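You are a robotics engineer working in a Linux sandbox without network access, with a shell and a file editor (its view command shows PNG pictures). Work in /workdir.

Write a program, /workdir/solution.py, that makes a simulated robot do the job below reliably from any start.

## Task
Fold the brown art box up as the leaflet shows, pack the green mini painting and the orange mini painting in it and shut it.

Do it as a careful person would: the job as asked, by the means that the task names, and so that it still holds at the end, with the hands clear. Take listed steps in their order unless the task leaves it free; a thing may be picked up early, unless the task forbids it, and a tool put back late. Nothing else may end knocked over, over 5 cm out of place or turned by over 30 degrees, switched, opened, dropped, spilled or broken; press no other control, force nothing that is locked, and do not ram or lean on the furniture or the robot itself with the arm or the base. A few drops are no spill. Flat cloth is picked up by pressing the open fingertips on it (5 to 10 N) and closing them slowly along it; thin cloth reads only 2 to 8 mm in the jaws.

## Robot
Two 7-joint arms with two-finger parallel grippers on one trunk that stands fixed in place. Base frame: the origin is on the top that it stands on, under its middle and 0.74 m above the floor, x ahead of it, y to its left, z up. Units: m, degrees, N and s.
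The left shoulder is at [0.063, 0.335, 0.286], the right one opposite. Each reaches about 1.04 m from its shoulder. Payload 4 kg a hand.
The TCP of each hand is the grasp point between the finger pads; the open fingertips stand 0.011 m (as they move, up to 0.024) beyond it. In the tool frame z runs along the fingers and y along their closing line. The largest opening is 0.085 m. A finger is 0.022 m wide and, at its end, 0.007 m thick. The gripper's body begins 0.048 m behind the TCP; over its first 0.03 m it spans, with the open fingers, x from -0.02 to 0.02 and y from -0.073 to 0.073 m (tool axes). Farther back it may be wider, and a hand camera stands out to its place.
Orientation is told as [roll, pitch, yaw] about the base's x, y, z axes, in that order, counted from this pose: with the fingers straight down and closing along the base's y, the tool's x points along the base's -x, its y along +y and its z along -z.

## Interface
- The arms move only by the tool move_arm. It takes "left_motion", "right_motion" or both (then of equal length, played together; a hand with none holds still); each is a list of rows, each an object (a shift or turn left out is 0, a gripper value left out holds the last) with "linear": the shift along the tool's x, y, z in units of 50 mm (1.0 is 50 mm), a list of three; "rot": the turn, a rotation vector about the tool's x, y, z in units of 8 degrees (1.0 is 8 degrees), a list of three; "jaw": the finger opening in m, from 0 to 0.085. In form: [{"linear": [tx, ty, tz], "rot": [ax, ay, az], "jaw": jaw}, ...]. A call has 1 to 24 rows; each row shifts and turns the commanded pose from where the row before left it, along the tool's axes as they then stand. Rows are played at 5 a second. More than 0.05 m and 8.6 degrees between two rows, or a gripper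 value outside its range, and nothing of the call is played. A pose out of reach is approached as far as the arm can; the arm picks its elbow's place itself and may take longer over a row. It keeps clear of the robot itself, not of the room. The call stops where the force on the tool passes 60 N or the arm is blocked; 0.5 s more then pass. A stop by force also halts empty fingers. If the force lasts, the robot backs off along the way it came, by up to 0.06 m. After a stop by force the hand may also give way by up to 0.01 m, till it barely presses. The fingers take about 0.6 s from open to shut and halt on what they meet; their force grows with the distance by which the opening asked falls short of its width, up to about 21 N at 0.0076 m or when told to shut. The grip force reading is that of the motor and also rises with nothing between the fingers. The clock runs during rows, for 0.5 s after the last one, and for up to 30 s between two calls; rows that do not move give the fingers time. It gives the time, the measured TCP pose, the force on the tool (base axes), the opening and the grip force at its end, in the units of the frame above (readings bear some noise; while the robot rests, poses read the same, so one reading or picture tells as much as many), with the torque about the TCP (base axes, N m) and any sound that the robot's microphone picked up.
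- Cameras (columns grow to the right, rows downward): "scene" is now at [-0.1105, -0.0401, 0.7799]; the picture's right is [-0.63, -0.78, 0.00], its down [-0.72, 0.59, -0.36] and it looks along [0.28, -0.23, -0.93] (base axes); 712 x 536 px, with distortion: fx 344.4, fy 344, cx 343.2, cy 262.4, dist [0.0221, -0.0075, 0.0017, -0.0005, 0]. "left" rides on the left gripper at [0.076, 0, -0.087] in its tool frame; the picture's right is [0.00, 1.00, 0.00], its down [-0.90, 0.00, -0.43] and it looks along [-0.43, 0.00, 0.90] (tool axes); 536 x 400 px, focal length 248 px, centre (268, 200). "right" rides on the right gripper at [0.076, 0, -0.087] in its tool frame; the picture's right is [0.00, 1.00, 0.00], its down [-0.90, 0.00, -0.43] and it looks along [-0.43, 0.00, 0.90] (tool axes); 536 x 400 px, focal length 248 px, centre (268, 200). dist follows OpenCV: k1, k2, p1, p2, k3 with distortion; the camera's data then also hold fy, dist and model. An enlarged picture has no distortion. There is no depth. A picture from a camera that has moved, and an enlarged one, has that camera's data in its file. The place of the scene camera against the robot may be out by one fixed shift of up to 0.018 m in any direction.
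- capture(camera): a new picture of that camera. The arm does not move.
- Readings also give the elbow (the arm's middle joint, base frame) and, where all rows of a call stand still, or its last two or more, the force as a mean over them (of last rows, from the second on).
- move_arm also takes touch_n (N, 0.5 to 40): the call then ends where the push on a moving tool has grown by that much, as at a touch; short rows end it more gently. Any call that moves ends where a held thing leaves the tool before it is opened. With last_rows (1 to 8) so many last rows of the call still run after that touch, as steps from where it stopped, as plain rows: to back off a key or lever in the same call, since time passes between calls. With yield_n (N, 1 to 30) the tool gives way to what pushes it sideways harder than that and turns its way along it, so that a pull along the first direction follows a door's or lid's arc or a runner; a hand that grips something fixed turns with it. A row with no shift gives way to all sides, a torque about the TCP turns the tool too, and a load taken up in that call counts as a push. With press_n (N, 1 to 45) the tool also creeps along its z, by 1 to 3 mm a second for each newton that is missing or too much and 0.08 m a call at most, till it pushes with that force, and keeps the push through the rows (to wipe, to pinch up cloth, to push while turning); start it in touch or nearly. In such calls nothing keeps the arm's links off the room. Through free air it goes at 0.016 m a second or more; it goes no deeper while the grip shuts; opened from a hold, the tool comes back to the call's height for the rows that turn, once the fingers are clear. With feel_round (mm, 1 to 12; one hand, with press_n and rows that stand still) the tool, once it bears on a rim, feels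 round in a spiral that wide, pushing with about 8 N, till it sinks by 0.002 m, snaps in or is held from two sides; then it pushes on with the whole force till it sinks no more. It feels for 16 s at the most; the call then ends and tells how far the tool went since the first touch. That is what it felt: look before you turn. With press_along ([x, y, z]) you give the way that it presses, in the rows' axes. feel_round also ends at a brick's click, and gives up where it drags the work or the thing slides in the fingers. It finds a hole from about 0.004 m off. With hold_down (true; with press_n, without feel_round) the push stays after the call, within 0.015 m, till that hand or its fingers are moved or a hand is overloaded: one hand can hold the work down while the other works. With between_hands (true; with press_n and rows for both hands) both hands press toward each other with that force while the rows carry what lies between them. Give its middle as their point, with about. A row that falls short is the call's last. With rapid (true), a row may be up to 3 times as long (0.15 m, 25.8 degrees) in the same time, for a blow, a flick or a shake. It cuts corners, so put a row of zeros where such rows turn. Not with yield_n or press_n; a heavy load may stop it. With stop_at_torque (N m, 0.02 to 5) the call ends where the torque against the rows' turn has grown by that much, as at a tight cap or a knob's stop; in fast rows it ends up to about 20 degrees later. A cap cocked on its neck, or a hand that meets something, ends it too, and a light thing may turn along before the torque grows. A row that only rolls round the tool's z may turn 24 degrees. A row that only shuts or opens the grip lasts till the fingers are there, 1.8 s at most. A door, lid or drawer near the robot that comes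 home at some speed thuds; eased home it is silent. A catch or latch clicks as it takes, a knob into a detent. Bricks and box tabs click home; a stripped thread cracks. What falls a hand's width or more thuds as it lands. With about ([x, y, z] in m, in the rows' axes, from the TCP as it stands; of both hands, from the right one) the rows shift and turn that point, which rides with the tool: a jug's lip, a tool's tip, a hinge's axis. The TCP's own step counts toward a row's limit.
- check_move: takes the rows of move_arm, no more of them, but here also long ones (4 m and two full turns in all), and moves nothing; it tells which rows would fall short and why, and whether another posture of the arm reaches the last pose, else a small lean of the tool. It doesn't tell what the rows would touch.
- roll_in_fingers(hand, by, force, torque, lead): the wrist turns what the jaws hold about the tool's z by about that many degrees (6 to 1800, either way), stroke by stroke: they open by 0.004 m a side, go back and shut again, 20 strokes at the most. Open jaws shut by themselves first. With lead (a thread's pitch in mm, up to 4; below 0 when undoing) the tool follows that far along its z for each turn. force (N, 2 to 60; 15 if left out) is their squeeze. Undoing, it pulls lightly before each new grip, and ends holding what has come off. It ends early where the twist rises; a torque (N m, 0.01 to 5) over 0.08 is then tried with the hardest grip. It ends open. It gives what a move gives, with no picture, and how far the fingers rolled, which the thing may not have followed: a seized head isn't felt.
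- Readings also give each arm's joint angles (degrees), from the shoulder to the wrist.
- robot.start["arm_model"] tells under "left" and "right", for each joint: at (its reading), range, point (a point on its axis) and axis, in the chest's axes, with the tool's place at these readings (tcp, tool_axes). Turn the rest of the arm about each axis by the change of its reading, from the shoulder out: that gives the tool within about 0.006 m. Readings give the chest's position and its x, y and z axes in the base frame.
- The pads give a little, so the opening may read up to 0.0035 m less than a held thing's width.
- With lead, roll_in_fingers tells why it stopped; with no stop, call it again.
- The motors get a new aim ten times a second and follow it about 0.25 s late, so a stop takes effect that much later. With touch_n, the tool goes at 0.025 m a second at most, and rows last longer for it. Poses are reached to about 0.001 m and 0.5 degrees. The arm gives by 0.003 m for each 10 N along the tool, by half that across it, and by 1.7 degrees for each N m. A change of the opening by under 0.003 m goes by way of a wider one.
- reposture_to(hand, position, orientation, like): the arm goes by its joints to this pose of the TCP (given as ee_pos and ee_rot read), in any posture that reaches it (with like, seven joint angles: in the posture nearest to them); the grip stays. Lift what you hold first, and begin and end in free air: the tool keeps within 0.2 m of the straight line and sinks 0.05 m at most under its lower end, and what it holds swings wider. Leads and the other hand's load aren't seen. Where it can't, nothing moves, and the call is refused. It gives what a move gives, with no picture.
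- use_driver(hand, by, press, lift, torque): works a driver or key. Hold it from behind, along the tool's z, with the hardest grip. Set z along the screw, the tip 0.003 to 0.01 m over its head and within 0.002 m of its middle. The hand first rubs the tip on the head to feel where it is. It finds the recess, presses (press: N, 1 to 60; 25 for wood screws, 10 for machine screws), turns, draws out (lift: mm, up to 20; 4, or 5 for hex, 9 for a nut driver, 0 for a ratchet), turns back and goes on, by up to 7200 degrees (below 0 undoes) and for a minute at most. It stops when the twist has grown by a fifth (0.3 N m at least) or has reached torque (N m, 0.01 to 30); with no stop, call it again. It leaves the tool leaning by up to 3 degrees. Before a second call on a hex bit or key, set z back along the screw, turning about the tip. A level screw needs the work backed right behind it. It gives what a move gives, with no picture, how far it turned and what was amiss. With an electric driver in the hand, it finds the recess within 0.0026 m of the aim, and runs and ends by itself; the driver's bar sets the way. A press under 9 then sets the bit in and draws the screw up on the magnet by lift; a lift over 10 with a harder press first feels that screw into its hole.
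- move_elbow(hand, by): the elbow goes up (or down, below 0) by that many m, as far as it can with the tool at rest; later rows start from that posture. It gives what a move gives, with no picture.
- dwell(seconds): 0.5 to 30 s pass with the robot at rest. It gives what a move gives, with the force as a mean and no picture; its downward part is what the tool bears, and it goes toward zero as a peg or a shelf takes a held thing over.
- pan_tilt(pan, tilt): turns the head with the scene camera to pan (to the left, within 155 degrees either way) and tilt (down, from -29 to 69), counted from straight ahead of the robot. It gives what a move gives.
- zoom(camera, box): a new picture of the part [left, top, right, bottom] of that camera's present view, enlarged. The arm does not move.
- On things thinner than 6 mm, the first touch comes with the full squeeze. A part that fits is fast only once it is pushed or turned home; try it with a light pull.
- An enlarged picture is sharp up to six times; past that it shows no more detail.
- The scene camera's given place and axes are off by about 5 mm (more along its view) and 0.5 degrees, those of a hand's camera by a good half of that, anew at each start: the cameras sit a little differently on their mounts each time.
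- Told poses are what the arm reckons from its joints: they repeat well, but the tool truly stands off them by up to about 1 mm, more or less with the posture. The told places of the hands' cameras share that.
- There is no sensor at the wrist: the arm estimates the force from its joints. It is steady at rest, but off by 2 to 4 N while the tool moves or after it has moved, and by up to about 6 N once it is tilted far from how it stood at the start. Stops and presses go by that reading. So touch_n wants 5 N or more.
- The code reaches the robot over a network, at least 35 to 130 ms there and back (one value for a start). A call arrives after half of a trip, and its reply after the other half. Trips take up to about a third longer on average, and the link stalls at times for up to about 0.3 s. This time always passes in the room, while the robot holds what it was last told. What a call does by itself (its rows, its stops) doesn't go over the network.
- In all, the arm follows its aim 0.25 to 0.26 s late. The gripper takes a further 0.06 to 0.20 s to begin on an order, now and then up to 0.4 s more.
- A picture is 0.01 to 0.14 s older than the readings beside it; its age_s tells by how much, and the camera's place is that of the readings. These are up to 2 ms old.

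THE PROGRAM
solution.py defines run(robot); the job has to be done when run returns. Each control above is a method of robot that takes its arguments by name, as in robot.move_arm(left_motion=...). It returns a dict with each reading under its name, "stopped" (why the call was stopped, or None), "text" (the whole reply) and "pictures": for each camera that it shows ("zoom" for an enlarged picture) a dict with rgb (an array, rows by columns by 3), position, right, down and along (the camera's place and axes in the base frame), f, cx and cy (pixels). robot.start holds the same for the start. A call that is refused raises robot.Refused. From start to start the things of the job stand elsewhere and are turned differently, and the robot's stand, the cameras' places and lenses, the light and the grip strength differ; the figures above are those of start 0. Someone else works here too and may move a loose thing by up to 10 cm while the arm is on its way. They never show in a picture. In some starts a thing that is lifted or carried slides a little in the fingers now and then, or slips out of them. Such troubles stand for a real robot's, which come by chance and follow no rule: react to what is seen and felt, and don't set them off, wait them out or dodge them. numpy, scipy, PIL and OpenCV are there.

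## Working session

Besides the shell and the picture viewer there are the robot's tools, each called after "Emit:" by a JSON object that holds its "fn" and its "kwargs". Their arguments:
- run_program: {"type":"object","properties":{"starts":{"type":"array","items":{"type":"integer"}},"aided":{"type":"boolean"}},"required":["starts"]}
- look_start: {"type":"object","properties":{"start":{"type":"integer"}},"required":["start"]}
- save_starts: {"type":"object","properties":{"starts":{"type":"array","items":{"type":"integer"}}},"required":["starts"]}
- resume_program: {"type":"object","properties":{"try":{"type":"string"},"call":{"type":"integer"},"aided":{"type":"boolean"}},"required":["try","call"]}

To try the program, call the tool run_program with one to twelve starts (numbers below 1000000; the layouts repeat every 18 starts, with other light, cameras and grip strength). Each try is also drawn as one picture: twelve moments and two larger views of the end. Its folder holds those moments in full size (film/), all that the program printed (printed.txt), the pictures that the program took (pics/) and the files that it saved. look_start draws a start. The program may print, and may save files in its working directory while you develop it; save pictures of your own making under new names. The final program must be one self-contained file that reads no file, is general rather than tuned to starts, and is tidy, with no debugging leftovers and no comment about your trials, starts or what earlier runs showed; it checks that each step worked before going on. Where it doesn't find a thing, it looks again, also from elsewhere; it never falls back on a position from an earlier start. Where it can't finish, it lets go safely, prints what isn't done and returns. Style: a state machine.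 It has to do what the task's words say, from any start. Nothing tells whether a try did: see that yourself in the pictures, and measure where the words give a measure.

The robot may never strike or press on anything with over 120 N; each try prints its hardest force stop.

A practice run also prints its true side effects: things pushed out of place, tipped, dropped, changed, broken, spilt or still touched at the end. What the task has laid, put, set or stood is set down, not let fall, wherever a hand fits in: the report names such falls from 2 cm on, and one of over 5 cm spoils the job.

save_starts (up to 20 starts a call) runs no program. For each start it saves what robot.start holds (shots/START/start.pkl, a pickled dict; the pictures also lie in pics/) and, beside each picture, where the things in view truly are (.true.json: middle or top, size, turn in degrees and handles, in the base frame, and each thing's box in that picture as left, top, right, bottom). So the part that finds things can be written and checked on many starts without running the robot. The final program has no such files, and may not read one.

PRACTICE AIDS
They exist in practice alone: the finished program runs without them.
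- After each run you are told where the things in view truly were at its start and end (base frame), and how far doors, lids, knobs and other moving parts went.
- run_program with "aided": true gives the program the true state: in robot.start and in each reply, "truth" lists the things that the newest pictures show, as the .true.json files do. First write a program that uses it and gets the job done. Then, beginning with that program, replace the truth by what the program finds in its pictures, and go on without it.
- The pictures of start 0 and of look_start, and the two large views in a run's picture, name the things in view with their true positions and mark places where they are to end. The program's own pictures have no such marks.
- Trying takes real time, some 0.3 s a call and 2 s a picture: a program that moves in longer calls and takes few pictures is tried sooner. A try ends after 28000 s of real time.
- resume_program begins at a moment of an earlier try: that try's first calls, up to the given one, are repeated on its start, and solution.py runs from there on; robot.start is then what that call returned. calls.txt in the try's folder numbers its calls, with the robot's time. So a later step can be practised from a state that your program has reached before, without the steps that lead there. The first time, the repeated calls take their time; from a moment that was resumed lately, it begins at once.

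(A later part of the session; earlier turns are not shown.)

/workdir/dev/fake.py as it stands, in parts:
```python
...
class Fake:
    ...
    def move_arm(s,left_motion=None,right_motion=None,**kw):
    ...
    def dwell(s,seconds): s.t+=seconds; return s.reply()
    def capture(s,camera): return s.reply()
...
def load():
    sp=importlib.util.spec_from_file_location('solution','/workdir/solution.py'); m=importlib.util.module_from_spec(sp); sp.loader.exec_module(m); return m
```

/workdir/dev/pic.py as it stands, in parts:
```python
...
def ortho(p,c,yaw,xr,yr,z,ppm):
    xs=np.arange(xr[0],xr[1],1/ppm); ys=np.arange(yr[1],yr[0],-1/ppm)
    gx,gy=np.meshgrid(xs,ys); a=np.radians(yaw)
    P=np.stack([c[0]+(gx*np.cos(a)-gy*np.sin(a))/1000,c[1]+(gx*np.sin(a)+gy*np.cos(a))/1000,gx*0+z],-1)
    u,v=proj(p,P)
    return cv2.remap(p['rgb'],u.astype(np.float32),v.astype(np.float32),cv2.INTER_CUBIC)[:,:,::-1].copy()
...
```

View /workdir/runs/039_start10/film.png

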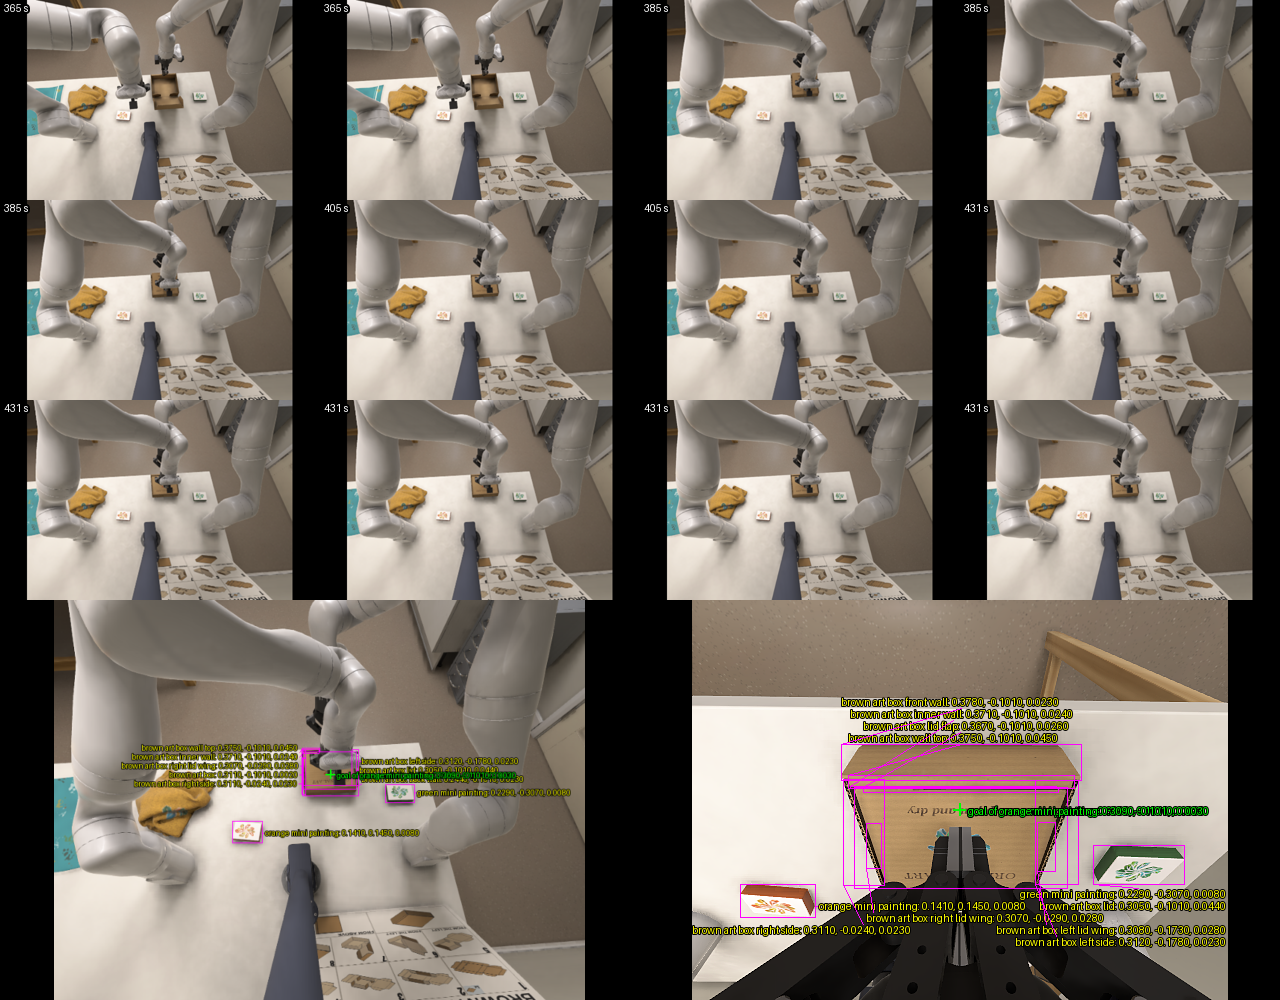

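```bash
cd /workdir; ls shots/0 shots/0/pics; python3 - <<'E'
import json,glob,pickle,numpy as np
print(json.dumps(json.load(open(glob.glob('shots/0/pics/*scene.true.json')[0])))[:1500])
for s in range(18):
    T={}
    for f in glob.glob(f'shots/{s}/pics/*.true.json'):
        d=json.load(open(f)); d=d if isinstance(d,list) else d.get('things',d)
        for t in d: T[t['name']]=t
    d=pickle.load(open(f'shots/{s}/start.pkl','rb'))
    print(s,[(k.split()[0],T[k]['centre'][:2],T[k]['yaw']) for k in T if k in('brown art box','green mini painting','orange mini painting')],d['left_ee_pos'],d['right_ee_pos'],d['head pan, tilt'], np.round(d['pictures']['scene']['position'],3))
E
```

```text
shots/0:
pics
start.pkl

shots/0/pics:
000_left.json
000_left.png
000_left.true.json
000_right.json
000_right.png
000_right.true.json
000_scene.json
000_scene.png
000_scene.true.json
{"time_s": 0.0, "things": [{"name": "brown art box", "centre": [0.232, -0.256, 0.002], "size": [0.153, 0.133, 0.003], "yaw": 114.0, "tilt": 0, "foot_top_z": [0.0, 0.003], "box": [294, 192, 369, 262]}, {"name": "green mini painting", "centre": [0.256, -0.433, 0.008], "size": [0.051, 0.076, 0.016], "yaw": 68.0, "tilt": 0, "foot_top_z": [0.0, 0.016], "box": [365, 166, 391, 196]}, {"name": "brown art box inside", "top": [0.23, -0.257, 0.003], "size": [0.126, 0.096], "yaw": 114.0}, {"name": "orange mini painting", "centre": [0.205, -0.031, 0.008], "size": [0.051, 0.076, 0.016], "yaw": 145.0, "tilt": 0, "foot_top_z": [0.0, 0.016], "box": [247, 273, 280, 297]}, {"name": "brown art box left front ear", "centre": [0.354, -0.309, 0.002], "handles": [[0.37, -0.293, 0.002]], "moves": "turns", "axis": [0.4, -0.91, 0.0], "pivot": [0.33, -0.321, 0.002], "now": -0.0, "shut_open": [90.0, 0.0], "box": [307, 176, 332, 192]},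 {"name": "brown art box left side", "centre": [0.272, -0.346, 0.002], "moves": "turns", "axis": [-0.91, -0.4, 0.0], "pivot": [0.263, -0.326, 0.002], "now": 0.0, "shut_open": [90.0, 0.0], "box": [324, 181, 375, 212]}, {"name": "brown art box inner wall", "centre": [0.358, -0.201, 0.002], "handles": [[0.37, -0.195, 0.002]], "moves": "turns", "axis": [0.4, -0.91, 0.0], "pivot": [0.338, -0.209, 0.002], "now": 0.0, "shut_open": [90.0, 0.0], "box": [265, 180, 307, 229]}, {"name": "brown art box wall top", "centre": [0.336, -0.21, 0.002], "moves": "turns", "axis": [0.4, -0.91, 0.0
0 [('brown', [0.232, -0.256], 114.0), ('green', [0.256, -0.433], 68.0), ('orange', [0.205, -0.031], 145.0)] [0.543, -0.0032, 0.2916] [0.4541, -0.5925, 0.2428] [-38.9, 68.8] [-0.11 -0.04  0.78]
1 [('brown', [0.227, -0.098], 101.0), ('green', [0.326, -0.299], -102.0), ('orange', [0.331, 0.083], -117.0)] [0.5432, -0.0126, 0.2835] [0.5521, -0.4459, 0.2525] [-3.7, 65.7] [-0.091 -0.004  0.784]
2 [('brown', [0.233, -0.123], 120.0), ('green', [0.259, -0.344], 53.0), ('orange', [0.178, 0.122], 95.0)] [0.3713, -0.0604, 0.2362] [0.4298, -0.4572, 0.2689] [-19.3, 63.7] [-0.092 -0.024  0.786]
3 [('brown', [0.228, -0.137], 85.0), ('green', [0.314, -0.329], -119.0), ('orange', [0.178, 0.131], -37.0)] [0.3758, -0.0103, 0.2607] [0.4361, -0.6137, 0.3072] [-7.4, 66.0] [-0.092 -0.009  0.783]
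4 [('brown', [0.243, -0.319], 72.0), ('green', [0.038, -0.551], -78.0), ('orange', [0.253, -0.12], -68.0)] [0.3748, -0.0326, 0.2767] [0.4612, -0.5487, 0.2431] [-43.4, 53.3] [-0.097 -0.06   0.8  ]
5 [('brown', [0.187, -0.149], 110.0), ('green', [0.21, -0.361], 3.0), ('orange', [0.17, 0.14], 63.0)] [0.5414, -0.0497, 0.3135] [0.4218, -0.4426, 0.3322] [-21.1, 68.3] [-0.1   -0.023  0.78 ]
6 [('brown', [0.21, -0.123], 104.0), ('green', [0.31, -0.312], -113.0), ('orange', [0.134, 0.146], -142.0)] [0.3767, 0.0096, 0.2486] [0.4577, -0.4843, 0.2856] [8.9, 68.8] [-0.097  0.01   0.78 ]
7 [('brown', [0.237, -0.118], 84.0), ('green', [0.279, -0.331], 67.0), ('orange', [0.221, 0.133], 131.0)] [0.5422, -0.0322, 0.3199] [0.4491, -0.5809, 0.2351] [-29.7, 58.6] [-0.091 -0.039  0.792]
8 [('brown', [0.279, -0.41], 82.0), ('green', [0.151, -0.579], -110.0), ('orange', [0.245, -0.082], 76.0)] [0.3722, -0.0546, 0.337] [0.0647, -0.8023, 0.2905] [-22.8, 53.3] [-0.08  -0.034  0.8  ]
9 [('brown', [0.291, -0.361], 62.0), ('green', [0.15, -0.565], 8.0), ('orange', [0.303, -0.125], 18.0)] [0.5396, -0.062, 0.3032] [0.0621, -0.6762, 0.3297] [-40.4, 62.8] [-0.104 -0.047  0.787]
10 [('brown', [0.206, -0.118], 89.0), ('green', [0.229, -0.307], 177.0), ('orange', [0.141, 0.145], 171.0)] [0.3749, -0.0307, 0.2428] [0.4177, -0.6261, 0.3164] [-3.9, 67.3] [-0.094 -0.004  0.782]
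11 [('brown', [0.245, -0.114], 50.0), ('green', [0.158, -0.295], 11.0), ('orange', [0.271, 0.168], 101.0)] [0.376, 0.0007, 0.2559] [0.5071, -0.4852, 0.2473] [-23.7, 68.1] [-0.101 -0.026  0.781]
12 [('brown', [0.232, -0.108], 78.0), ('green', [0.254, -0.315], -62.0), ('orange', [0.108, 0.14], -86.0)] [0.5426, -0.0304, 0.3063] [0.478, -0.5689, 0.2618] [-4.3, 69.9] [-0.098 -0.005  0.779]
13 [('brown', [0.2, -0.142], 72.0), ('green', [0.177, -0.335], -49.0), ('orange', [0.204, 0.068], -51.0)] [0.3762, -0.0008, 0.244] [0.41, -0.6312, 0.2912] [-32.8, 63.0] [-0.099 -0.04   0.787]
14 [('brown', [0.289, -0.408], 76.0), ('green', [0.168, -0.586], 142.0), ('orange', [0.298, -0.143], 76.0)] [0.3762, -0.0107, 0.2652] [0.0677, -0.8051, 0.306] [-38.9, 66.0] [-0.107 -0.043  0.783]
15 [('brown', [0.262, -0.5], 73.0), ('green', [0.131, -0.662], -2.0), ('orange', [0.203, -0.21], -63.0)] [0.5432, -0.0048, 0.3345] [0.0645, -0.8015, 0.2962] [-57.9, 60.4] [-0.119 -0.065  0.79 ]
16 [('brown', [0.216, -0.128], 89.0), ('green', [0.173, -0.334], -14.0), ('orange', [0.243, 0.104], 21.0)] [0.4508, -0.0903, 0.2748] [0.416, -0.6271, 0.3199] [-9.8, 67.5] [-0.095 -0.011  0.781]
17 [('brown', [0.194, -0.121], 95.0), ('green', [0.212, -0.325], 111.0), ('orange', [0.302, 0.101], 54.0)] [0.3729, -0.0504, 0.2391] [0.4185, -0.6005, 0.2774] [-8.5, 56.7] [-0.079 -0.012  0.795]
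```

```bash
cd /workdir; cat > dev/maps.py <<'E'
import sys; sys.path.insert(0,'/workdir/dev')
import pic,json,glob,cv2,numpy as np
OUT=[(160,25),(157,25),(157,71),(116.4,71),(116.4,77),(66.5,77),(66.5,80),(118,80),(118,108),(99,117.3),(63.3,119.5),(-63.3,119.5),(-94,117.3),(-113.5,108),(-113.5,80),(-109.5,77),(-116.5,72.5),(-131.5,92.5),(-154.7,107),(-213.5,107),(-226.5,72.5),(-232,67),(-268,55.5)]
OUT=np.array(OUT+[(x,-y) for x,y in OUT[::-1]])
def truth(s):
    T={}
    for f in glob.glob(f'/workdir/shots/{s}/pics/*.true.json'):
        for t in json.load(open(f))['things']: T[t['name']]=t
    return T
def R2(a): a=np.radians(a); return np.array([[np.cos(a),-np.sin(a)],[np.sin(a),np.cos(a)]])
if __name__=='__main__':
  ims=[]
  for s in map(int,sys.argv[1:]):
    p=pic.load(f'/workdir/shots/{s}/pics/000_scene'); k=0.4
    im=pic.ortho(p,(0,0),-90,(-550,850),(-200,520),0,k)
    uv=lambda P:np.c_[(-P[:,1]+550)*k,(520-P[:,0])*k].astype(np.int32)
    T=truth(s); b=T['brown art box']
    cv2.polylines(im,[uv(OUT@R2(b['yaw']-90).T+np.array(b['centre'][:2])*1000)],True,(255,0,0))
    for n in('green','orange'):
        t=T[n+' mini painting']; cv2.polylines(im,[uv(np.array([(25,38),(-25,38),(-25,-38),(25,-38)])@R2(t['yaw']).T+np.array(t['centre'][:2])*1000)],True,(0,0,255))
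    for c in((60,330),(60,-330),(0,0)): cv2.circle(im,tuple(map(int,uv(np.array([c]))[0])),int(48*k),(0,160,0))
    cv2.putText(im,str(s),(5,20),0,0.7,(0,255,255),2); ims.append(im)
  cv2.imwrite('/tmp/m.png',np.vstack([np.hstack(ims[i:i+3]) for i in range(0,len(ims),3)]))
E
python3 dev/maps.py 0 2 4 5 8 9 11 13 14 15 17 12
```

```text
(no output)
```

View /tmp/m.png

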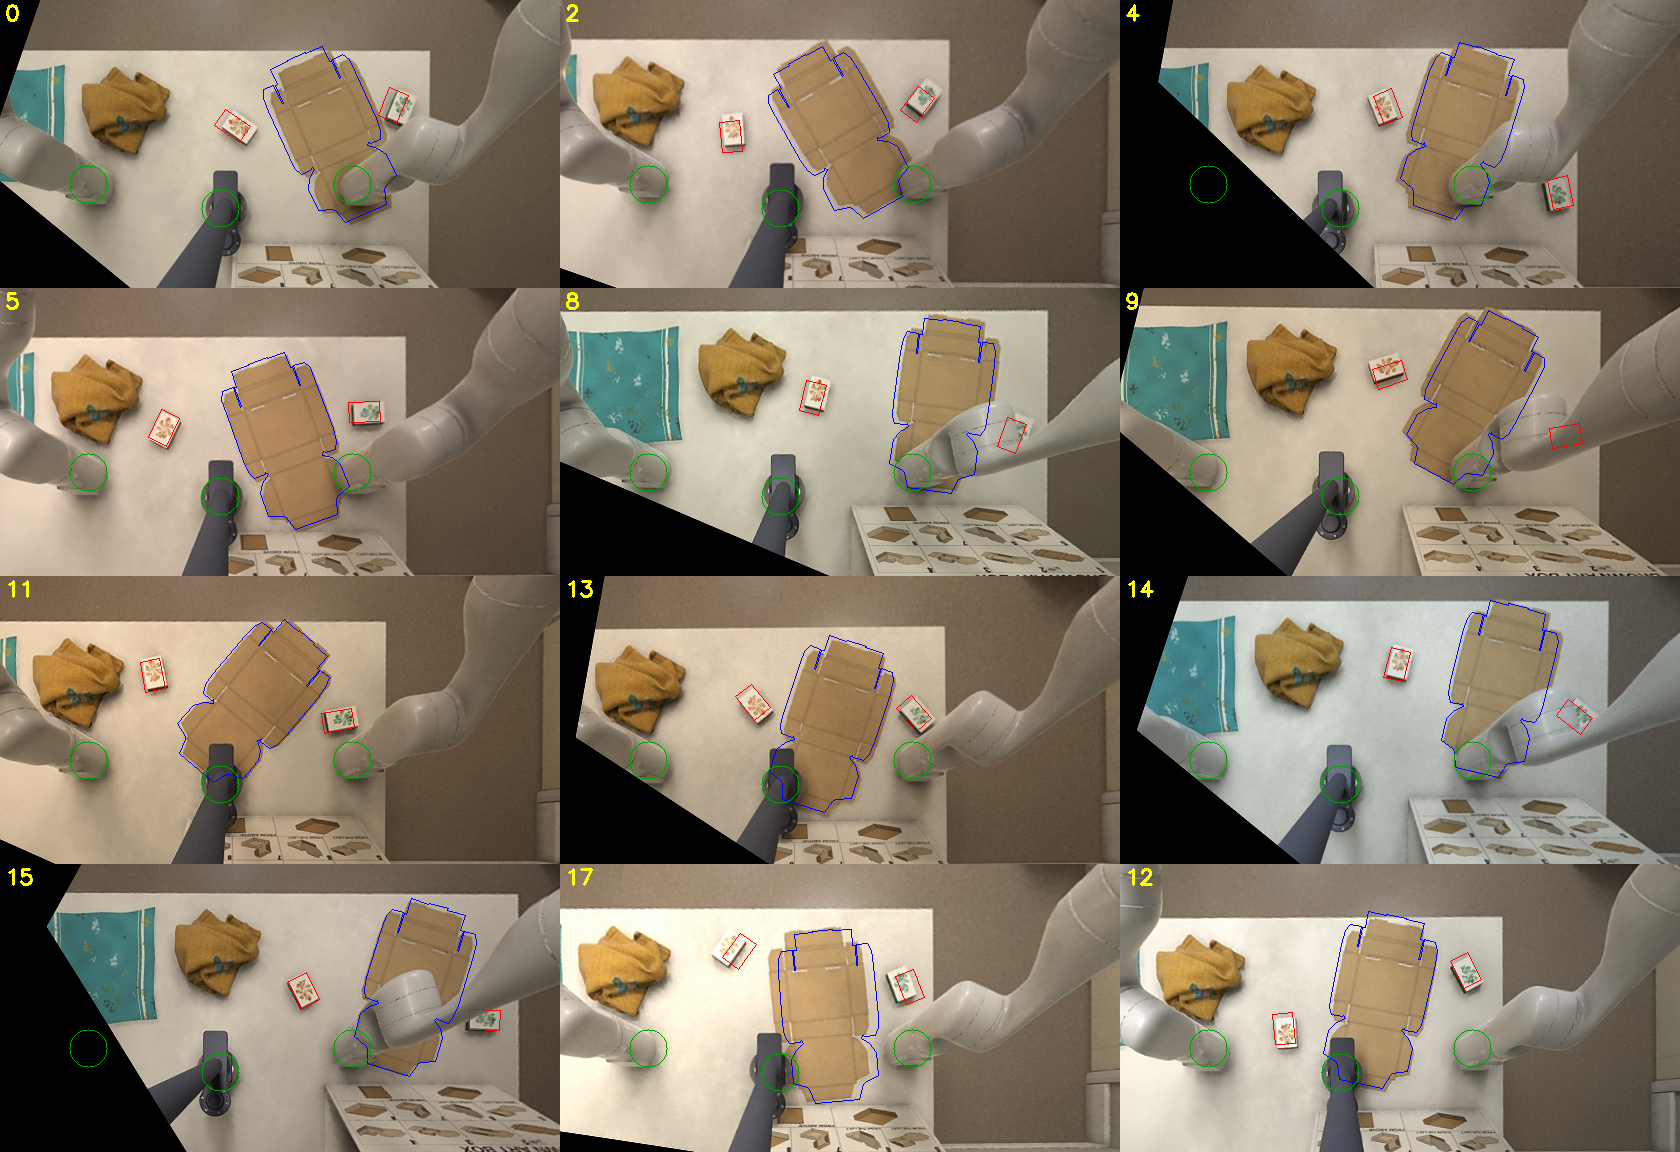

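```bash
cd /workdir; for r in 024 026 030; do echo == $r; sed -n '/^def run/,$p' runs/${r}_start10/solution.py; cut -c1-200 runs/${r}_start10/printed.txt | tail -22; done; ls runs/039_start10/pics | head -5; cat runs/039_start10/pics/293_right.json; ls runs/039_start10
```

```text
== 024
def run(robot):
    g=Rig(robot); B=Frame([0.315,-0.121],-1)
    raise_side(g,B,1)
    g.go('right',lift(g,'right',0.09))
    raise_side(g,B,-1)
    if g.truth: B=tframe(g)
    fold_ear(g,B,-1,1); fold_ear(g,B,-1,-1)
    g.go('left',lift(g,'left',0.1),([0.32,0.03,0.1],g.cmd['left'][1]))
    g.go('right',holder(B,-1,z=70),holder(B,-1)); g.go('right',holder(B,-1,n=24),step=0.004)
    fold_ear(g,B,1,-1); fold_ear(g,B,1,1)
    unhold(g,'right')
    R=B.ori(0,35,0)
    g.move(right=[at(B,(120,-40,90),B.ori(0,20,0)),at(B,(180,-15,40),R),at(B,(180,-15,-20),R)],left=[at(B,(0,60,80),B.ori(45)),back_holder(B,z=70),back_holder(B)])
    g.go('left',back_holder(B,n=32),step=0.004)
    g.go('right',curl_pose(B,-16,0,35,26),step=0.015)
    S=CURL
    for a,b in((0,7),(7,10),(10,11),(11,12),(12,13),(13,14)):
        g.go('right',*[curl_pose(B,*s) for s in S[a:b]],step=0.008); g.show(S[b-1],['right']); look(g,'right')
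    wait(g,3)
    g.go('right',*[curl_pose(B,*s) for s in S[::-1][1:6]],at(B,(80,0,120),B.ori(0,20,0)),step=0.012); look(g,'right')
ear | r e=[ 1.1 -0.   0.7] da=0.3 F=[-0.1, 0.9, 1.0] w=0.0168
 ANG lbe=155.7 lfe=85.9 ls=89.1 rbe=-18.4 rfe=-18.4 rs=86.7 ([0.314, -0.121, 0.002], 88.0, 0)
rest ANG lbe=89.0 lfe=85.9 ls=88.4 rbe=-18.4 rfe=-18.4 rs=86.6 ([0.315, -0.121, 0.002], 88.0, 0)
ear | l e=[ 0.2 -1.   0.6] da=0.1 F=[-1.9, 0.1, 0.5] w=0.0139
 ANG lbe=88.9 lfe=85.9 ls=88.4 rbe=156.4 rfe=-18.4 rs=88.9 ([0.314, -0.121, 0.002], 88.0, 0)
rest ANG lbe=88.9 lfe=85.9 ls=88.4 rbe=91.1 rfe=-18.4 rs=84.0 ([0.314, -0.121, 0.002], 88.0, 0)
ear | l e=[ 0.2 -0.6  1. ] da=0.3 F=[-1.0, 1.4, 1.1] w=0.0165
 ANG lbe=88.9 lfe=85.9 ls=88.4 rbe=91.1 rfe=152.0 rs=86.5 ([0.314, -0.121, 0.002], 88.0, 0)
rest ANG lbe=88.9 lfe=85.9 ls=88.3 rbe=91.1 rfe=88.6 rs=86.1 ([0.314, -0.121, 0.002], 88.0, 0)
(88, 15, 25, 26) | r e=[-0.1  0.2  0.2] da=0.3 F=[1.7, -0.5, 1.5] w=0.0
 ANG fw=89.1 iw=5.4 lbe=88.9 lfe=89.5 ls=87.6 rbe=91.0 rfe=89.5 rs=86.1 wt=6.3 ([0.314, -0.122, 0.002], 88.0, 0)
(89, 75, 18, 29) | r e=[0.2 0.4 1.5] da=0.2 F=[3.1, -1.1, 2.6] w=0.0
 ANG fw=90.7 iw=12.5 lbe=88.9 lfe=90.2 ls=87.6 rbe=91.0 rfe=92.9 rs=86.1 wt=56.3 ([0.314, -0.122, 0.001], 88.0, 0)
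(89, 95, 18, 32) | r e=[2.  0.4 2.8] da=0.2 F=[4.5, -1.1, 6.4] w=0.0
 ANG fw=90.7 iw=11.9 lbe=88.9 lfe=90.2 ls=88.2 rbe=91.0 rfe=94.0 rs=87.3 wt=72.6 ([0.314, -0.122, 0.001], 88.0, 0)
(89, 110, 18, 35) | r e=[1.1 0.4 2.4] da=0.2 F=[2.9, -1.4, 6.4] w=0.0
 ANG fw=90.6 iw=11.5 lbe=88.9 lfe=90.1 ls=89.3 rbe=91.0 rfe=93.8 rs=89.4 wt=91.2 ([0.314, -0.122, 0.001], 88.0, 0)
(89, 125, 18, 37) | r e=[0.1 1.  1.9] da=0.2 F=[0.8, -1.9, 7.8] w=0.0
 ANG fw=90.7 iw=21.1 lbe=88.9 lfe=90.1 ls=90.0 rbe=91.0 rfe=93.1 rs=90.5 wt=98.2 ([0.314, -0.122, 0.001], 88.0, 0)
(89, 135, 18, 38) | r e=[-0.9  0.9  1.7] da=0.3 F=[-0.7, -2.7, 6.7] w=0.0
 ANG fw=90.7 iw=31.4 lbe=88.9 lfe=90.1 ls=90.0 rbe=91.0 rfe=92.4 rs=90.5 wt=98.5 ([0.314, -0.122, 0.001], 88.0, 0)
 ANG fw=52.0 iw=15.0 lbe=88.8 lfe=85.9 ls=88.4 rbe=91.0 rfe=88.6 rs=87.3 wt=55.9 ([0.314, -0.123, 0.002], 88.0, 0)
== 026
def run(robot):
    g=Rig(robot); B=Frame([0.314,-0.123],-2)
    unhold(g,'left')
    g.move(left=[at(B,(-30,60,90),B.ori(a)) for a in(0,-90,-170)]+[back_holder(B,z=70),back_holder(B)],right=[at(B,(150,0,110),B.ori(-90,20,0),85),straddle(B,135,45,45,85)])
    g.go('left',back_holder(B,n=32),step=0.004)
    g.go('right',straddle(B,105,18,45,85))
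    g.go('right',straddle(B,68.3,22,48,85),step=0.01)
    g.go('right',*[straddle(B,68.3,22,*s) for s in[(48,70),(48,58),(48,48),(42,44),(36,41),(28,37),(20,33),(14,30),(8,27),(0,24)]],ang=4); g.show(); look(g,'right')
    for S in([(-5,21),(-10,18)],[(-10,16,10)],[(-6,14,6)],[(-3,12,2)],[(0,10,0)],[(3,10,0)],[(0,10,0)],[(-3,10,4)],[(0,10,6)]):
        g.go('right',*[rock(B,*s) for s in S],ang=3); g.show(S[-1],['right']); look(g,'right')
    g.go('right',straddle(B,76,22,0,30)); look(g,'right')
    g.go('right',straddle(B,76,80,0,30)); look(g,'right')
 | l e=[ 0.3 -0.7 10.7] da=0.5 F=[-2.5, 0.1, 4.3] w=0.0 | r e=[0.5 0.7 0.3] da=0.2 F=[0.8, -1.8, 2.4] w=0.0261
 ANG fw=89.2 iw=47.1 lbe=88.8 lfe=89.5 ls=89.9 rbe=91.0 rfe=89.5 rs=89.9 wt=96.4 ([0.315, -0.123, 0.002], 88.0, 0)
(-10, 18) | r e=[-2.1  0.8  3.5] da=1.0 F=[-4.2, -1.2, 12.2] w=0.0232
 ANG fw=89.7 iw=58.6 lbe=88.8 lfe=89.6 ls=90.0 rbe=91.0 rfe=89.6 rs=90.0 wt=97.4 ([0.315, -0.123, 0.002], 88.0, 0)
(-10, 16, 10) | r e=[-2.6  0.8  3.3] da=1.1 F=[-5.0, -1.0, 13.0] w=0.0232
 ANG fw=89.8 iw=59.9 lbe=88.8 lfe=89.6 ls=90.0 rbe=91.0 rfe=89.6 rs=90.0 wt=96.4 ([0.315, -0.123, 0.002], 88.0, 0)
(-6, 14, 6) | r e=[-1.6  0.8  3.4] da=0.9 F=[-2.0, 0.0, 10.5] w=0.0191
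 ANG fw=90.3 iw=76.6 lbe=88.8 lfe=89.8 ls=89.7 rbe=91.0 rfe=89.8 rs=88.9 wt=84.5 ([0.315, -0.123, 0.002], 88.0, 0)
(-3, 12, 2) | r e=[-1.4  0.8  3. ] da=0.4 F=[-2.1, -0.8, 10.0] w=0.0177
 ANG fw=90.1 iw=80.0 lbe=88.8 lfe=89.6 ls=89.2 rbe=91.0 rfe=89.6 rs=88.8 wt=82.5 ([0.315, -0.123, 0.002], 88.0, 0)
(0, 10, 0) | r e=[0.1 0.9 2.9] da=0.5 F=[-1.2, -3.3, 9.6] w=0.0157
 ANG fw=88.4 iw=83.7 lbe=88.8 lfe=89.5 ls=88.9 rbe=91.0 rfe=89.5 rs=88.5 wt=81.8 ([0.315, -0.123, 0.002], 88.0, 0)
(3, 10, 0) | r e=[1.7 0.6 3. ] da=0.4 F=[1.1, -1.6, 7.7] w=0.0139
 ANG fw=88.7 iw=92.2 lbe=88.8 lfe=89.5 ls=88.9 rbe=91.0 rfe=89.5 rs=88.5 wt=76.5 ([0.315, -0.123, 0.002], 88.0, 0)
(0, 10, 0) | r e=[0.4 0.8 3. ] da=0.4 F=[0.5, -2.1, 10.3] w=0.0139
 ANG fw=89.1 iw=93.5 lbe=88.8 lfe=89.5 ls=88.9 rbe=91.0 rfe=89.5 rs=88.5 wt=75.4 ([0.315, -0.123, 0.002], 88.0, 0)
(-3, 10, 4) | r e=[-1.   0.9  3.4] da=1.0 F=[-1.7, -1.8, 9.9] w=0.0136
 ANG fw=90.6 iw=99.7 lbe=88.8 lfe=90.0 ls=88.9 rbe=91.0 rfe=90.3 rs=88.3 wt=71.0 ([0.315, -0.123, 0.002], 88.0, 0)
(0, 10, 6) | r e=[1.4 1.  3.2] da=0.3 F=[1.2, 0.1, 9.7] w=0.0104
 ANG fw=89.7 iw=107.7 lbe=88.8 lfe=89.6 ls=88.8 rbe=91.0 rfe=89.6 rs=88.1 wt=69.9 ([0.315, -0.123, 0.002], 88.0, 0)
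 ANG fw=89.6 iw=107.7 lbe=88.8 lfe=89.6 ls=88.8 rbe=91.0 rfe=89.6 rs=88.1 wt=69.9 ([0.315, -0.123, 0.002], 88.0, 0)
 ANG fw=89.6 iw=107.6 lbe=88.8 lfe=89.6 ls=88.8 rbe=91.0 rfe=89.6 rs=88.1 wt=69.9 ([0.315, -0.123, 0.002], 88.0, 0)
== 030
def run(robot):
    g=Rig(robot); B=Frame([0.315,-0.123],-2)
    g.go('left',back_holder(B,n=25),step=0.004)
    P=lambda z,w,lean=0,x=63.2,j=None:at(B,(x,0,z),B.ori(-90,lean,0),w)[:2]+((w if j is None else j)/1000,)
    g.go('right',P(70,30),P(22,30)); g.go('right',P(22,9,j=0)); g.show('grip'); look(g,'right')
    for z in(19,16,13,10):
        g.go('right',P(z,9,j=0),step=0.003); g.show(z,['right']); look(g,'right')
    g.go('right',P(10,9,j=25)); g.go('right',P(70,25)); look(g,'right'); wait(g,10); look(g,'right')
grip | l e=[-0.4 -0.8  8. ] da=0.3 F=[-4.3, 3.0, 19.7] w=0.0 | r e=[ 0.7 -0.8 -0.2] da=0.2 F=[1.5, -1.5, 0.3] w=0.0093
 ANG fw=90.0 iw=109.7 lbe=88.8 lfe=89.6 ls=88.7 rbe=91.0 rs=88.2 wt=70.4 ([0.315, -0.123, 0.002], 88.0, 0)
19 | r e=[ 0.8 -0.8  2.4] da=0.2 F=[0.9, -2.4, 3.7] w=0.0093
 ANG fw=90.0 iw=109.5 lbe=88.8 lfe=89.6 ls=88.7 rbe=91.0 rs=88.2 wt=70.6 ([0.315, -0.123, 0.001], 88.0, 0)
16 | r e=[ 0.8 -0.8  5.4] da=0.2 F=[-0.1, -2.8, 10.1] w=0.0093
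 ANG fw=90.0 iw=109.2 lbe=88.8 lfe=89.6 ls=88.7 rbe=90.9 rs=88.2 wt=70.9 ([0.315, -0.123, 0.001], 88.0, 0)
13 | r e=[ 0.9 -0.8  8.3] da=0.2 F=[-1.6, -3.8, 18.5] w=0.0093
 ANG fw=89.9 iw=108.5 lbe=88.8 lfe=89.6 ls=88.7 rbe=90.9 rs=88.2 wt=71.7 ([0.315, -0.123, 0.001], 88.0, 0)
  >>> heard click, click
10 | r e=[ 0.8 -0.6 10.2] da=0.2 F=[-2.3, -4.7, 23.2] w=0.0096
 ANG fw=89.8 iw=100.3 lbe=88.8 lfe=89.6 ls=88.7 rbe=90.9 rs=88.6 wt=80.2 ([0.315, -0.123, 0.001], 88.0, 0)
 ANG fw=89.4 iw=98.9 lbe=88.8 ls=88.7 rbe=90.9 rs=88.6 wt=80.0 ([0.315, -0.123, 0.001], 88.0, 0)
 ANG fw=89.4 iw=98.9 lbe=88.8 lfe=89.5 ls=88.7 rbe=90.9 rs=88.6 wt=80.0 ([0.315, -0.124, 0.001], 88.0, 0)
263_right.json
263_right.png
271_right.json
271_right.png
275_right.json
{"position": [0.4687, -0.0994, 0.1734], "right": [0.0053, -1.0, 0.0001], "down": [-0.7576, -0.004, 0.6527], "along": [-0.6527, -0.0036, -0.7576], "f": 248.0, "cx": 268.0, "cy": 200.0, "age_s": 0.121}calls.txt
film
film.png
pics
printed.txt
solution.py
```

```bash
cd /workdir; cat dev/kin.py; grep -h "check_move" runs/*/calls.txt | head -3; grep -l "chk(" runs/*/solution.py | head -30 | tr '\n' ' '; grep -h -i "row.*short\|would" runs/*/printed.txt | cut -c1-420 | sort | uniq | head -12
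```

```text
import numpy as np
from scipy.spatial.transform import Rotation as Rot
def _rod(a,t):
    K=np.array([[0,-a[2],a[1]],[a[2],0,-a[0]],[-a[1],a[0],0]]); return np.eye(3)+np.sin(t)*K+(1-np.cos(t))*K@K
class Arm:
    def __init__(s,m,chest):
        s.at=np.radians(m['at']); s.lim=np.radians(m['range']); s.pt=np.array(m['point'])+chest
        s.ax=np.array(m['axis']); s.ax/=np.linalg.norm(s.ax,axis=1)[:,None]
        s.tcp=np.array(m['tcp'])+chest; s.R=Rot.from_matrix(np.array(m['tool_axes']).T).as_matrix()
    def fk(s,q):
        R=np.eye(3); t=np.zeros(3); P=[];A=[]
        for i in range(7):
            P.append(R@s.pt[i]+t); A.append(R@s.ax[i])
            Q=_rod(s.ax[i],q[i]-s.at[i]); t=t+R@(s.pt[i]-Q@s.pt[i]); R=R@Q
        return R@s.tcp+t,R@s.R,np.array(P),np.array(A)
    def ik(s,p,R,q0,n=60,up=0.3):
        q=np.array(q0,float)
        for it in range(n):
            t,Q,P,A=s.fk(q)
            e=np.r_[p-t,0.3*Rot.from_matrix(R@Q.T).as_rotvec()]
            J=np.vstack([np.cross(A,t-P).T,0.3*A.T])
            Ji=J.T@np.linalg.inv(J@J.T+1e-4*np.eye(6))
            g=np.r_[np.cross(A[:3],P[3]-P[:3])[:,2],0,0,0,0]*up*5*(it<n-10)
            dq=Ji@e+(np.eye(7)-Ji@J)@g
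            q+=dq*min(1,0.4/max(1e-9,abs(dq).max()))
        t,Q,P,A=s.fk(q)
        err=np.linalg.norm(p-t)+0.3*Rot.from_matrix(R@Q.T).magnitude()
        q=(q+np.pi)%(2*np.pi)-np.pi
        return q,err,P
13 28.0 s check_move
14 28.0 s check_move
15 28.1 s check_move
runs/007_start10/solution.py runs/008_start10/solution.py runs/009_start10/solution.py runs/010_start10/solution.py runs/011_start10/solution.py runs/012_start10/solution.py runs/013_start10/solution.py runs/014_start10/solution.py runs/015_start10/solution.py runs/016_start10/solution.py runs/017_start10/solution.py runs/018_start10/solution.py runs/019_start10/solution.py runs/020_start10/solution.py runs/021_start10/solution.py runs/022_start10/solution.py runs/023_start10/solution.py runs/024_start10/solution.py runs/025_start10/solution.py runs/026_start10/solution.py runs/027_start10/solution.py runs/028_start10/solution.py runs/029_start10/solution.py runs/030_start10/solution.py runs/031_start10/solution.py runs/032_start10/solution.py runs/033_start10/solution.py runs/034_start10/solution.py runs/035_start10/solution.py runs/036_start10/solution.py   >>> right hand out of reach, approached as far as the arm can row 3 (row 3: joint 4 at its end (1 is at the shoulder); short by 0.005 m and 1.0 degrees)
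  >>> right hand out of reach, approached as far as the arm can row 6 (row 6: joint 4 at its end (1 is at the shoulder); short by 0.004 m and 3.0 degrees)
right hand out of reach, approached as far as the arm can: row 3 (row 3: joint 4 at its end (1 is at the shoulder); short by 0.005 m and 1.0 degrees)
right hand would fall short: row 1 (row 1: joint 4 at its end (1 is at the shoulder); short by 0.012 m and 2.0 degrees; no clear posture reaches the last pose from here; it does with the tool turned by [-15.0, 0.0, 0.0] degrees about the base axes)
right hand would fall short: row 1 (row 1: joint 4 at its end (1 is at the shoulder); short by 0.013 m and 2.0 degrees; no clear posture reaches the last pose from here; it does with the tool turned by [-15.0, 0.0, 0.0] degrees about the base axes)
```

```bash
mkdir -p /workdir/src; cd /workdir/src; cat > a_core.py <<'E'
"""Fold the brown art box, pack the two mini paintings in it and shut it.

Lengths are in mm and angles in degrees; metres appear only where the robot is called.
The box frame sits in the middle of the box's floor, x toward the front wall and y to the left.
"""
from collections import namedtuple
from itertools import product

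import cv2
import numpy as np
from scipy.optimize import least_squares
from scipy.spatial.transform import Rotation

# ---------------------------------------------------------------- geometry

X, Y, Z = np.eye(3)
FINGERS_DOWN = np.diag([-1.0, 1.0, -1.0])
SIDE = {"left": 1, "right": -1}
OTHER = {"left": "right", "right": "left"}
SHOULDER = {hand: np.array([60.0, 330.0 * side]) for hand, side in SIDE.items()}
WRIST = 310.0           # from the TCP back to the wrist
FINGER_HALF = 11.0      # half a finger's width
SHUT_HALF = 7.3         # half the thickness of the two shut fingertips
GIVE = 1 / 3.0          # mm that an arm yields for each newton

Pose = namedtuple("Pose", "p R jaw", defaults=[None])


class Trouble(Exception):
    """A step did not go as planned."""


def unit(angle):
    return np.array([np.cos(np.radians(angle)), np.sin(np.radians(angle))])


def bearing(v):
    return np.degrees(np.arctan2(v[1], v[0]))


def wrap(angle, period=360):
    return (angle + period / 2) % period - period / 2


def turn(rotvec):
    return Rotation.from_rotvec(np.radians(rotvec)).as_matrix()


def rotvec(R):
    return np.degrees(Rotation.from_matrix(R).as_rotvec())


def attitude(camera, lean=0, toward=0):
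    """Tool axes with the camera on the bearing `camera` and the wrist leaning toward `toward`."""
    return turn(lean * np.r_[unit(toward + 90), 0]) @ turn((camera + 180) * Z) @ FINGERS_DOWN


def finger_reach(opening):
    """How far the fingertips stand beyond the TCP."""
    return np.interp(opening, [0, 20, 40, 60, 85], [24, 23.3, 21.3, 17.8, 11])


def raised(pose, by):
    return pose._replace(p=pose.p + by * Z)


class Frame:
    """A place and a heading on the table."""

    def __init__(self, x=0.0, y=0.0, yaw=0.0):
        self.x, self.y, self.yaw = float(x), float(y), float(yaw)
        self.origin = np.array([self.x, self.y, 0.0])
        self.R = turn(self.yaw * Z)

    def __repr__(self):
        return f"({self.x:.1f}, {self.y:.1f}) mm, {self.yaw:.1f} degrees"

    def to_base(self, points):
        points = np.asarray(points, float)
        n = points.shape[-1]
        return points @ self.R[:n, :n].T + self.origin[:n]

    def to_local(self, points):
        points = np.asarray(points, float)
        n = points.shape[-1]
        return (points - self.origin[:n]) @ self.R[:n, :n]

    def child(self, x=0, y=0, yaw=0):
        return Frame(*self.to_base([x, y]), self.yaw + yaw)

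    def tip(self, x, y, z, R, opening=0, inner_edge=False):
        """The pose that puts the fingertips' middle (or their edge away from the camera) at x, y, z."""
        R = self.R @ R
        offset = [-FINGER_HALF if inner_edge else 0, 0, finger_reach(opening)]
        return Pose(self.to_base([x, y, z]) - R @ offset, R, opening)


BASE = Frame()

# ---------------------------------------------------------------- the arms


class Arms:
    """Turns absolute poses into the robot's relative rows and keeps its latest readings."""

    def __init__(self, robot):
        self.robot = robot
        self.readings = robot.start
        self.aim = {hand: self.pose(hand) for hand in SIDE}
        self.sounds = ""

    def pose(self, hand):
        R = Rotation.from_euler("xyz", self.readings[hand + "_ee_rot"], degrees=True).as_matrix()
        return Pose(1000 * np.array(self.readings[hand + "_ee_pos"]), R @ FINGERS_DOWN)

    def force(self, hand):
        return np.array(self.readings[hand + "_wrist_force"], float)

    def opening(self, hand):
        return 1000 * self.readings[hand + "_grip_width"]

    def lag(self, hand):
        """How far the tool stands off its aim."""
        return self.pose(hand).p - self.aim[hand].p

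    def take(self, reply):
        if "left_ee_pos" in reply:
            self.readings = reply
        self.sounds += " " + str(reply.get("heard") or "")
        return reply

    def wait(self, seconds):
        self.take(self.robot.dwell(seconds=seconds))

    @staticmethod
    def fill(start, way, step, swing):
        """Poses along `way` that lie at most `step` mm and `swing` degrees apart."""
        poses = []
        for goal in way:
            shift, spin = goal.p - start.p, rotvec(start.R.T @ goal.R)
            n = max(1, int(np.ceil(max(np.linalg.norm(shift) / step, np.linalg.norm(spin) / swing) - 1e-6)))
            poses += [Pose(start.p + shift * i / n, start.R @ turn(spin * i / n), goal.jaw) for i in range(1, n + 1)]
            start = goal
        return poses

    @staticmethod
    def rows(start, poses):
        rows = []
        for pose in poses:
            row = {"linear": (start.R.T @ (pose.p - start.p) / 50).tolist(),
                   "rot": (rotvec(start.R.T @ pose.R) / 8).tolist()}
            if pose.jaw is not None:
                row["jaw"] = float(np.clip(pose.jaw, 0, 85)) / 1000
            rows.append(row)
            start = pose
        return rows

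    def move(self, ways, step=45, swing=8.4, **options):
        """Play the hands' ways together. Returns whether a touch, if one was asked for, ended them."""
        todo = {hand: self.fill(self.aim[hand], way, step, swing) for hand, way in ways.items()}
        while any(todo.values()):
            n = min(24, max(map(len, todo.values())))
            part = {hand: (poses + n * (poses or [self.aim[hand]])[-1:])[:n] for hand, poses in todo.items()}
            rows = {hand + "_motion": self.rows(self.aim[hand], poses) for hand, poses in part.items()}
            reply = self.take(self.robot.move_arm(**rows, **options))
            why = reply["stopped"] or ("out of reach" if "out of reach" in reply["text"] else None)
            if not why:
                self.aim.update({hand: poses[-1] for hand, poses in part.items()})
                todo = {hand: poses[n:] for hand, poses in todo.items()}
                continue
            meant, self.aim = self.aim, {hand: self.pose(hand) for hand in SIDE}
            if "left the tool" in why and "row " in why:
                done = int(why.split("row ")[1].split()[0])
                rest = {hand: todo.get(hand, [])[done:] or part.get(hand, [meant[hand]])[-1:] for hand in SIDE}
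                todo = {hand: self.fill(self.aim[hand], way, step, swing) for hand, way in rest.items()}
            elif "touch_n" in options and "reach" not in why:
                return True
            else:
                raise Trouble(f"a move stopped: {why}")
        return False

    def go(self, hand, *way, **options):
        return self.move({hand: list(way)}, **options)

    def polar(self, hand, pose):
        """A pose as (wrist's distance and bearing from the shoulder, height, roll, two leans)."""
        axis = np.cross(-Z, pose.R[:, 2])
        lean = axis * np.degrees(np.arcsin(min(1.0, np.linalg.norm(axis)))) / max(np.linalg.norm(axis), 1e-9)
        arm = (pose.p - WRIST * pose.R[:, 2])[:2] - SHOULDER[hand]
        roll = wrap(bearing(turn(-lean) @ pose.R[:, 0]) - bearing(arm))
        return np.array([np.linalg.norm(arm), bearing(arm), pose.p[2], roll, lean[0], lean[1]])

    def route(self, hand, goal, height, start=None):
        """Up to `height`, round the shoulder without winding the wrist up, and down to the goal."""
        here = start or self.aim[hand]
        a, b = (self.polar(hand, raised(pose, max(0, height - pose.p[2]))) for pose in (here, goal))
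        if start is None:
            wound = -SIDE[hand] * self.readings[hand + "_joint angles"][6]
            a[3] = wound + wrap(a[3] - wound)
        change = np.abs(b - a)
        n = int(np.ceil(max(change[[0, 2]].max() / 40, np.radians(change[1]) * max(a[0], b[0]) / 40,
                            np.hypot(b[1] + b[3] - a[1] - a[3], np.linalg.norm(change[4:])) / 8, 1)))
        way = []
        for distance, direction, z, roll, *lean in np.linspace(a, b, n + 1)[0 if here.p[2] < height - 1 else 1:]:
            R = turn([*lean, 0]) @ attitude(direction + roll)
            way.append(Pose(np.r_[SHOULDER[hand] + distance * unit(direction) + WRIST * R[:2, 2], z], R, goal.jaw))
        if here.p[2] < height - 1:
            way[0] = way[0]._replace(jaw=None)
        return way + [goal] * bool(goal.p[2] < height - 1)

    def travel(self, height=120, **goals):
        """Take hands to poses in free air, keeping the TCPs at least `height` up on the way."""
        self.move({hand: self.route(hand, goal, height) for hand, goal in goals.items()})
        for hand in goals:
            off = self.pose(hand)
            if np.linalg.norm(self.lag(hand)) > 1.8 or np.linalg.norm(rotvec(off.R.T @ self.aim[hand].R)) > 1:
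                self.aim[hand] = off
                self.go(hand, goals[hand])

    def can_reach(self, hand, *goals, height=120):
        """Whether the hand could travel to each of the poses in turn."""
        way, start = [], None
        for goal in goals:
            route = self.route(hand, goal, height, start)
            way += route[:1] + route[1:-2][::8] + route[1:][-2:]
            start = goal
        try:
            reply = self.robot.check_move(**{hand + "_motion": self.rows(self.aim[hand], way)})
        except self.robot.Refused:
            return False
        return "short" not in reply["text"]

E
cat > dbg.py <<'E'

# ================================================================ DEV ONLY
import json as _json
np.set_printoptions(precision=1, suppress=True, linewidth=200)
class Spy:
    def __init__(s, robot):
        s.r = robot; s.start = robot.start; s.Refused = robot.Refused; s.truth = {}; s.n = 0; s.tag = ''; s.t = 0
        s.note(robot.start)
    def note(s, r):
        s.t = r.get('time_s', s.t)
        if r.get('pictures') and r.get('truth') is not None:
            s.now = {t['name'].replace('brown art box ', ''): t for t in r['truth']}; s.truth.update(s.now)
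        if r.get('heard'): print('   heard', r['heard'])
        if r.get('stopped'): print('   stopped', r['stopped'])
        if 'out of reach' in r['text']: print('   >>', [l for l in r['text'].split('\n') if 'reach' in l])
        return r
    def angles(s):
        b = s.truth.get('brown art box')
        return ' '.join(f"{''.join(w[0] for w in k.split())}={v['now']:.0f}" for k, v in sorted(s.truth.items()) if 'now' in v and abs(v['now']) > 0.5) + (f" box {b['centre'][0]*1000:.0f},{b['centre'][1]*1000:.0f},{b['yaw']-90:.0f} t{b['tilt']}" if b else '')
    def frame(s, name):
        t = s.truth[name]; return Frame(t['centre'][0] * 1000, t['centre'][1] * 1000, t['yaw'] - 90)
    def __getattr__(s, k):
        f = getattr(s.r, k)
        def call(**kw):
            r = s.note(f(**kw))
            if k in ('capture', 'zoom'):
                s.n += 1; (c, p), = r['pictures'].items()
                _json.dump({'tag': s.tag, 'cam': c, 'position': [float(v) for v in p['position']], 'truth': r.get('truth'), 't': s.t}, open(f'note_{s.n:03d}.json', 'w'))
            return r
        return call
E
cat > /workdir/dev/build.sh <<'E'
#!/bin/bash
# usage: dev/build.sh parts... [< body]
cd /workdir; (for f in "$@"; do if [ $f = - ]; then cat; else cat src/$f*.py; fi; done) > solution.py; python3 -m py_compile solution.py
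E
chmod +x /workdir/dev/build.sh; cd /workdir; dev/build.sh a_ dbg - <<'E'
def run(robot):
    s=Spy(robot); a=Arms(s)
    print({k:(type(v).__name__ if k=='rgb' else v) for k,v in robot.start['pictures']['scene'].items()})
    rest={'left':BASE.tip(400,380,250,attitude(0),85),'right':BASE.tip(420,-560,250,attitude(0),85)}
    a.travel(230,**rest); s.tag='rest'; s.capture(camera='scene')
    B=s.frame('brown art box'); F=Frame(max(B.x,290),B.y,0)
    for az in(-90,90):
        a.travel(230,right=F.tip(0,0,220,attitude(az),85)); s.tag='blank'; s.capture(camera='right'); print(az,s.angles(),a.lag('right'),a.readings['right_joint angles'])
    a.travel(230,right=rest['right'])
    for name in('green','orange'):
        P=s.frame(name+' mini painting'); done=False
        for lean in(0,15,-15,28,-28):
          for h in('right','left'):
            for cam in(0,180):
                g=lambda z:P.tip(0,0,z,attitude(cam,lean,0),85)
                if not done and a.can_reach(h,g(5)):
                    if h=='right' and name=='green': print(s.check_move(right_motion=a.rows(a.aim[h],[g(200)]))['text'])
                    a.travel(150,**{h:g(100)}); s.tag=name; s.capture(camera=h); done=True
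                    print(name,h,cam,lean,P,'->',s.frame(name+' mini painting'),a.readings[h+'_joint angles'])
                    a.travel(200,**{h:rest[h]})
        if not done: print(name,'unreachable',P)
    print(s.t)
E
```

```text
(no output)
```

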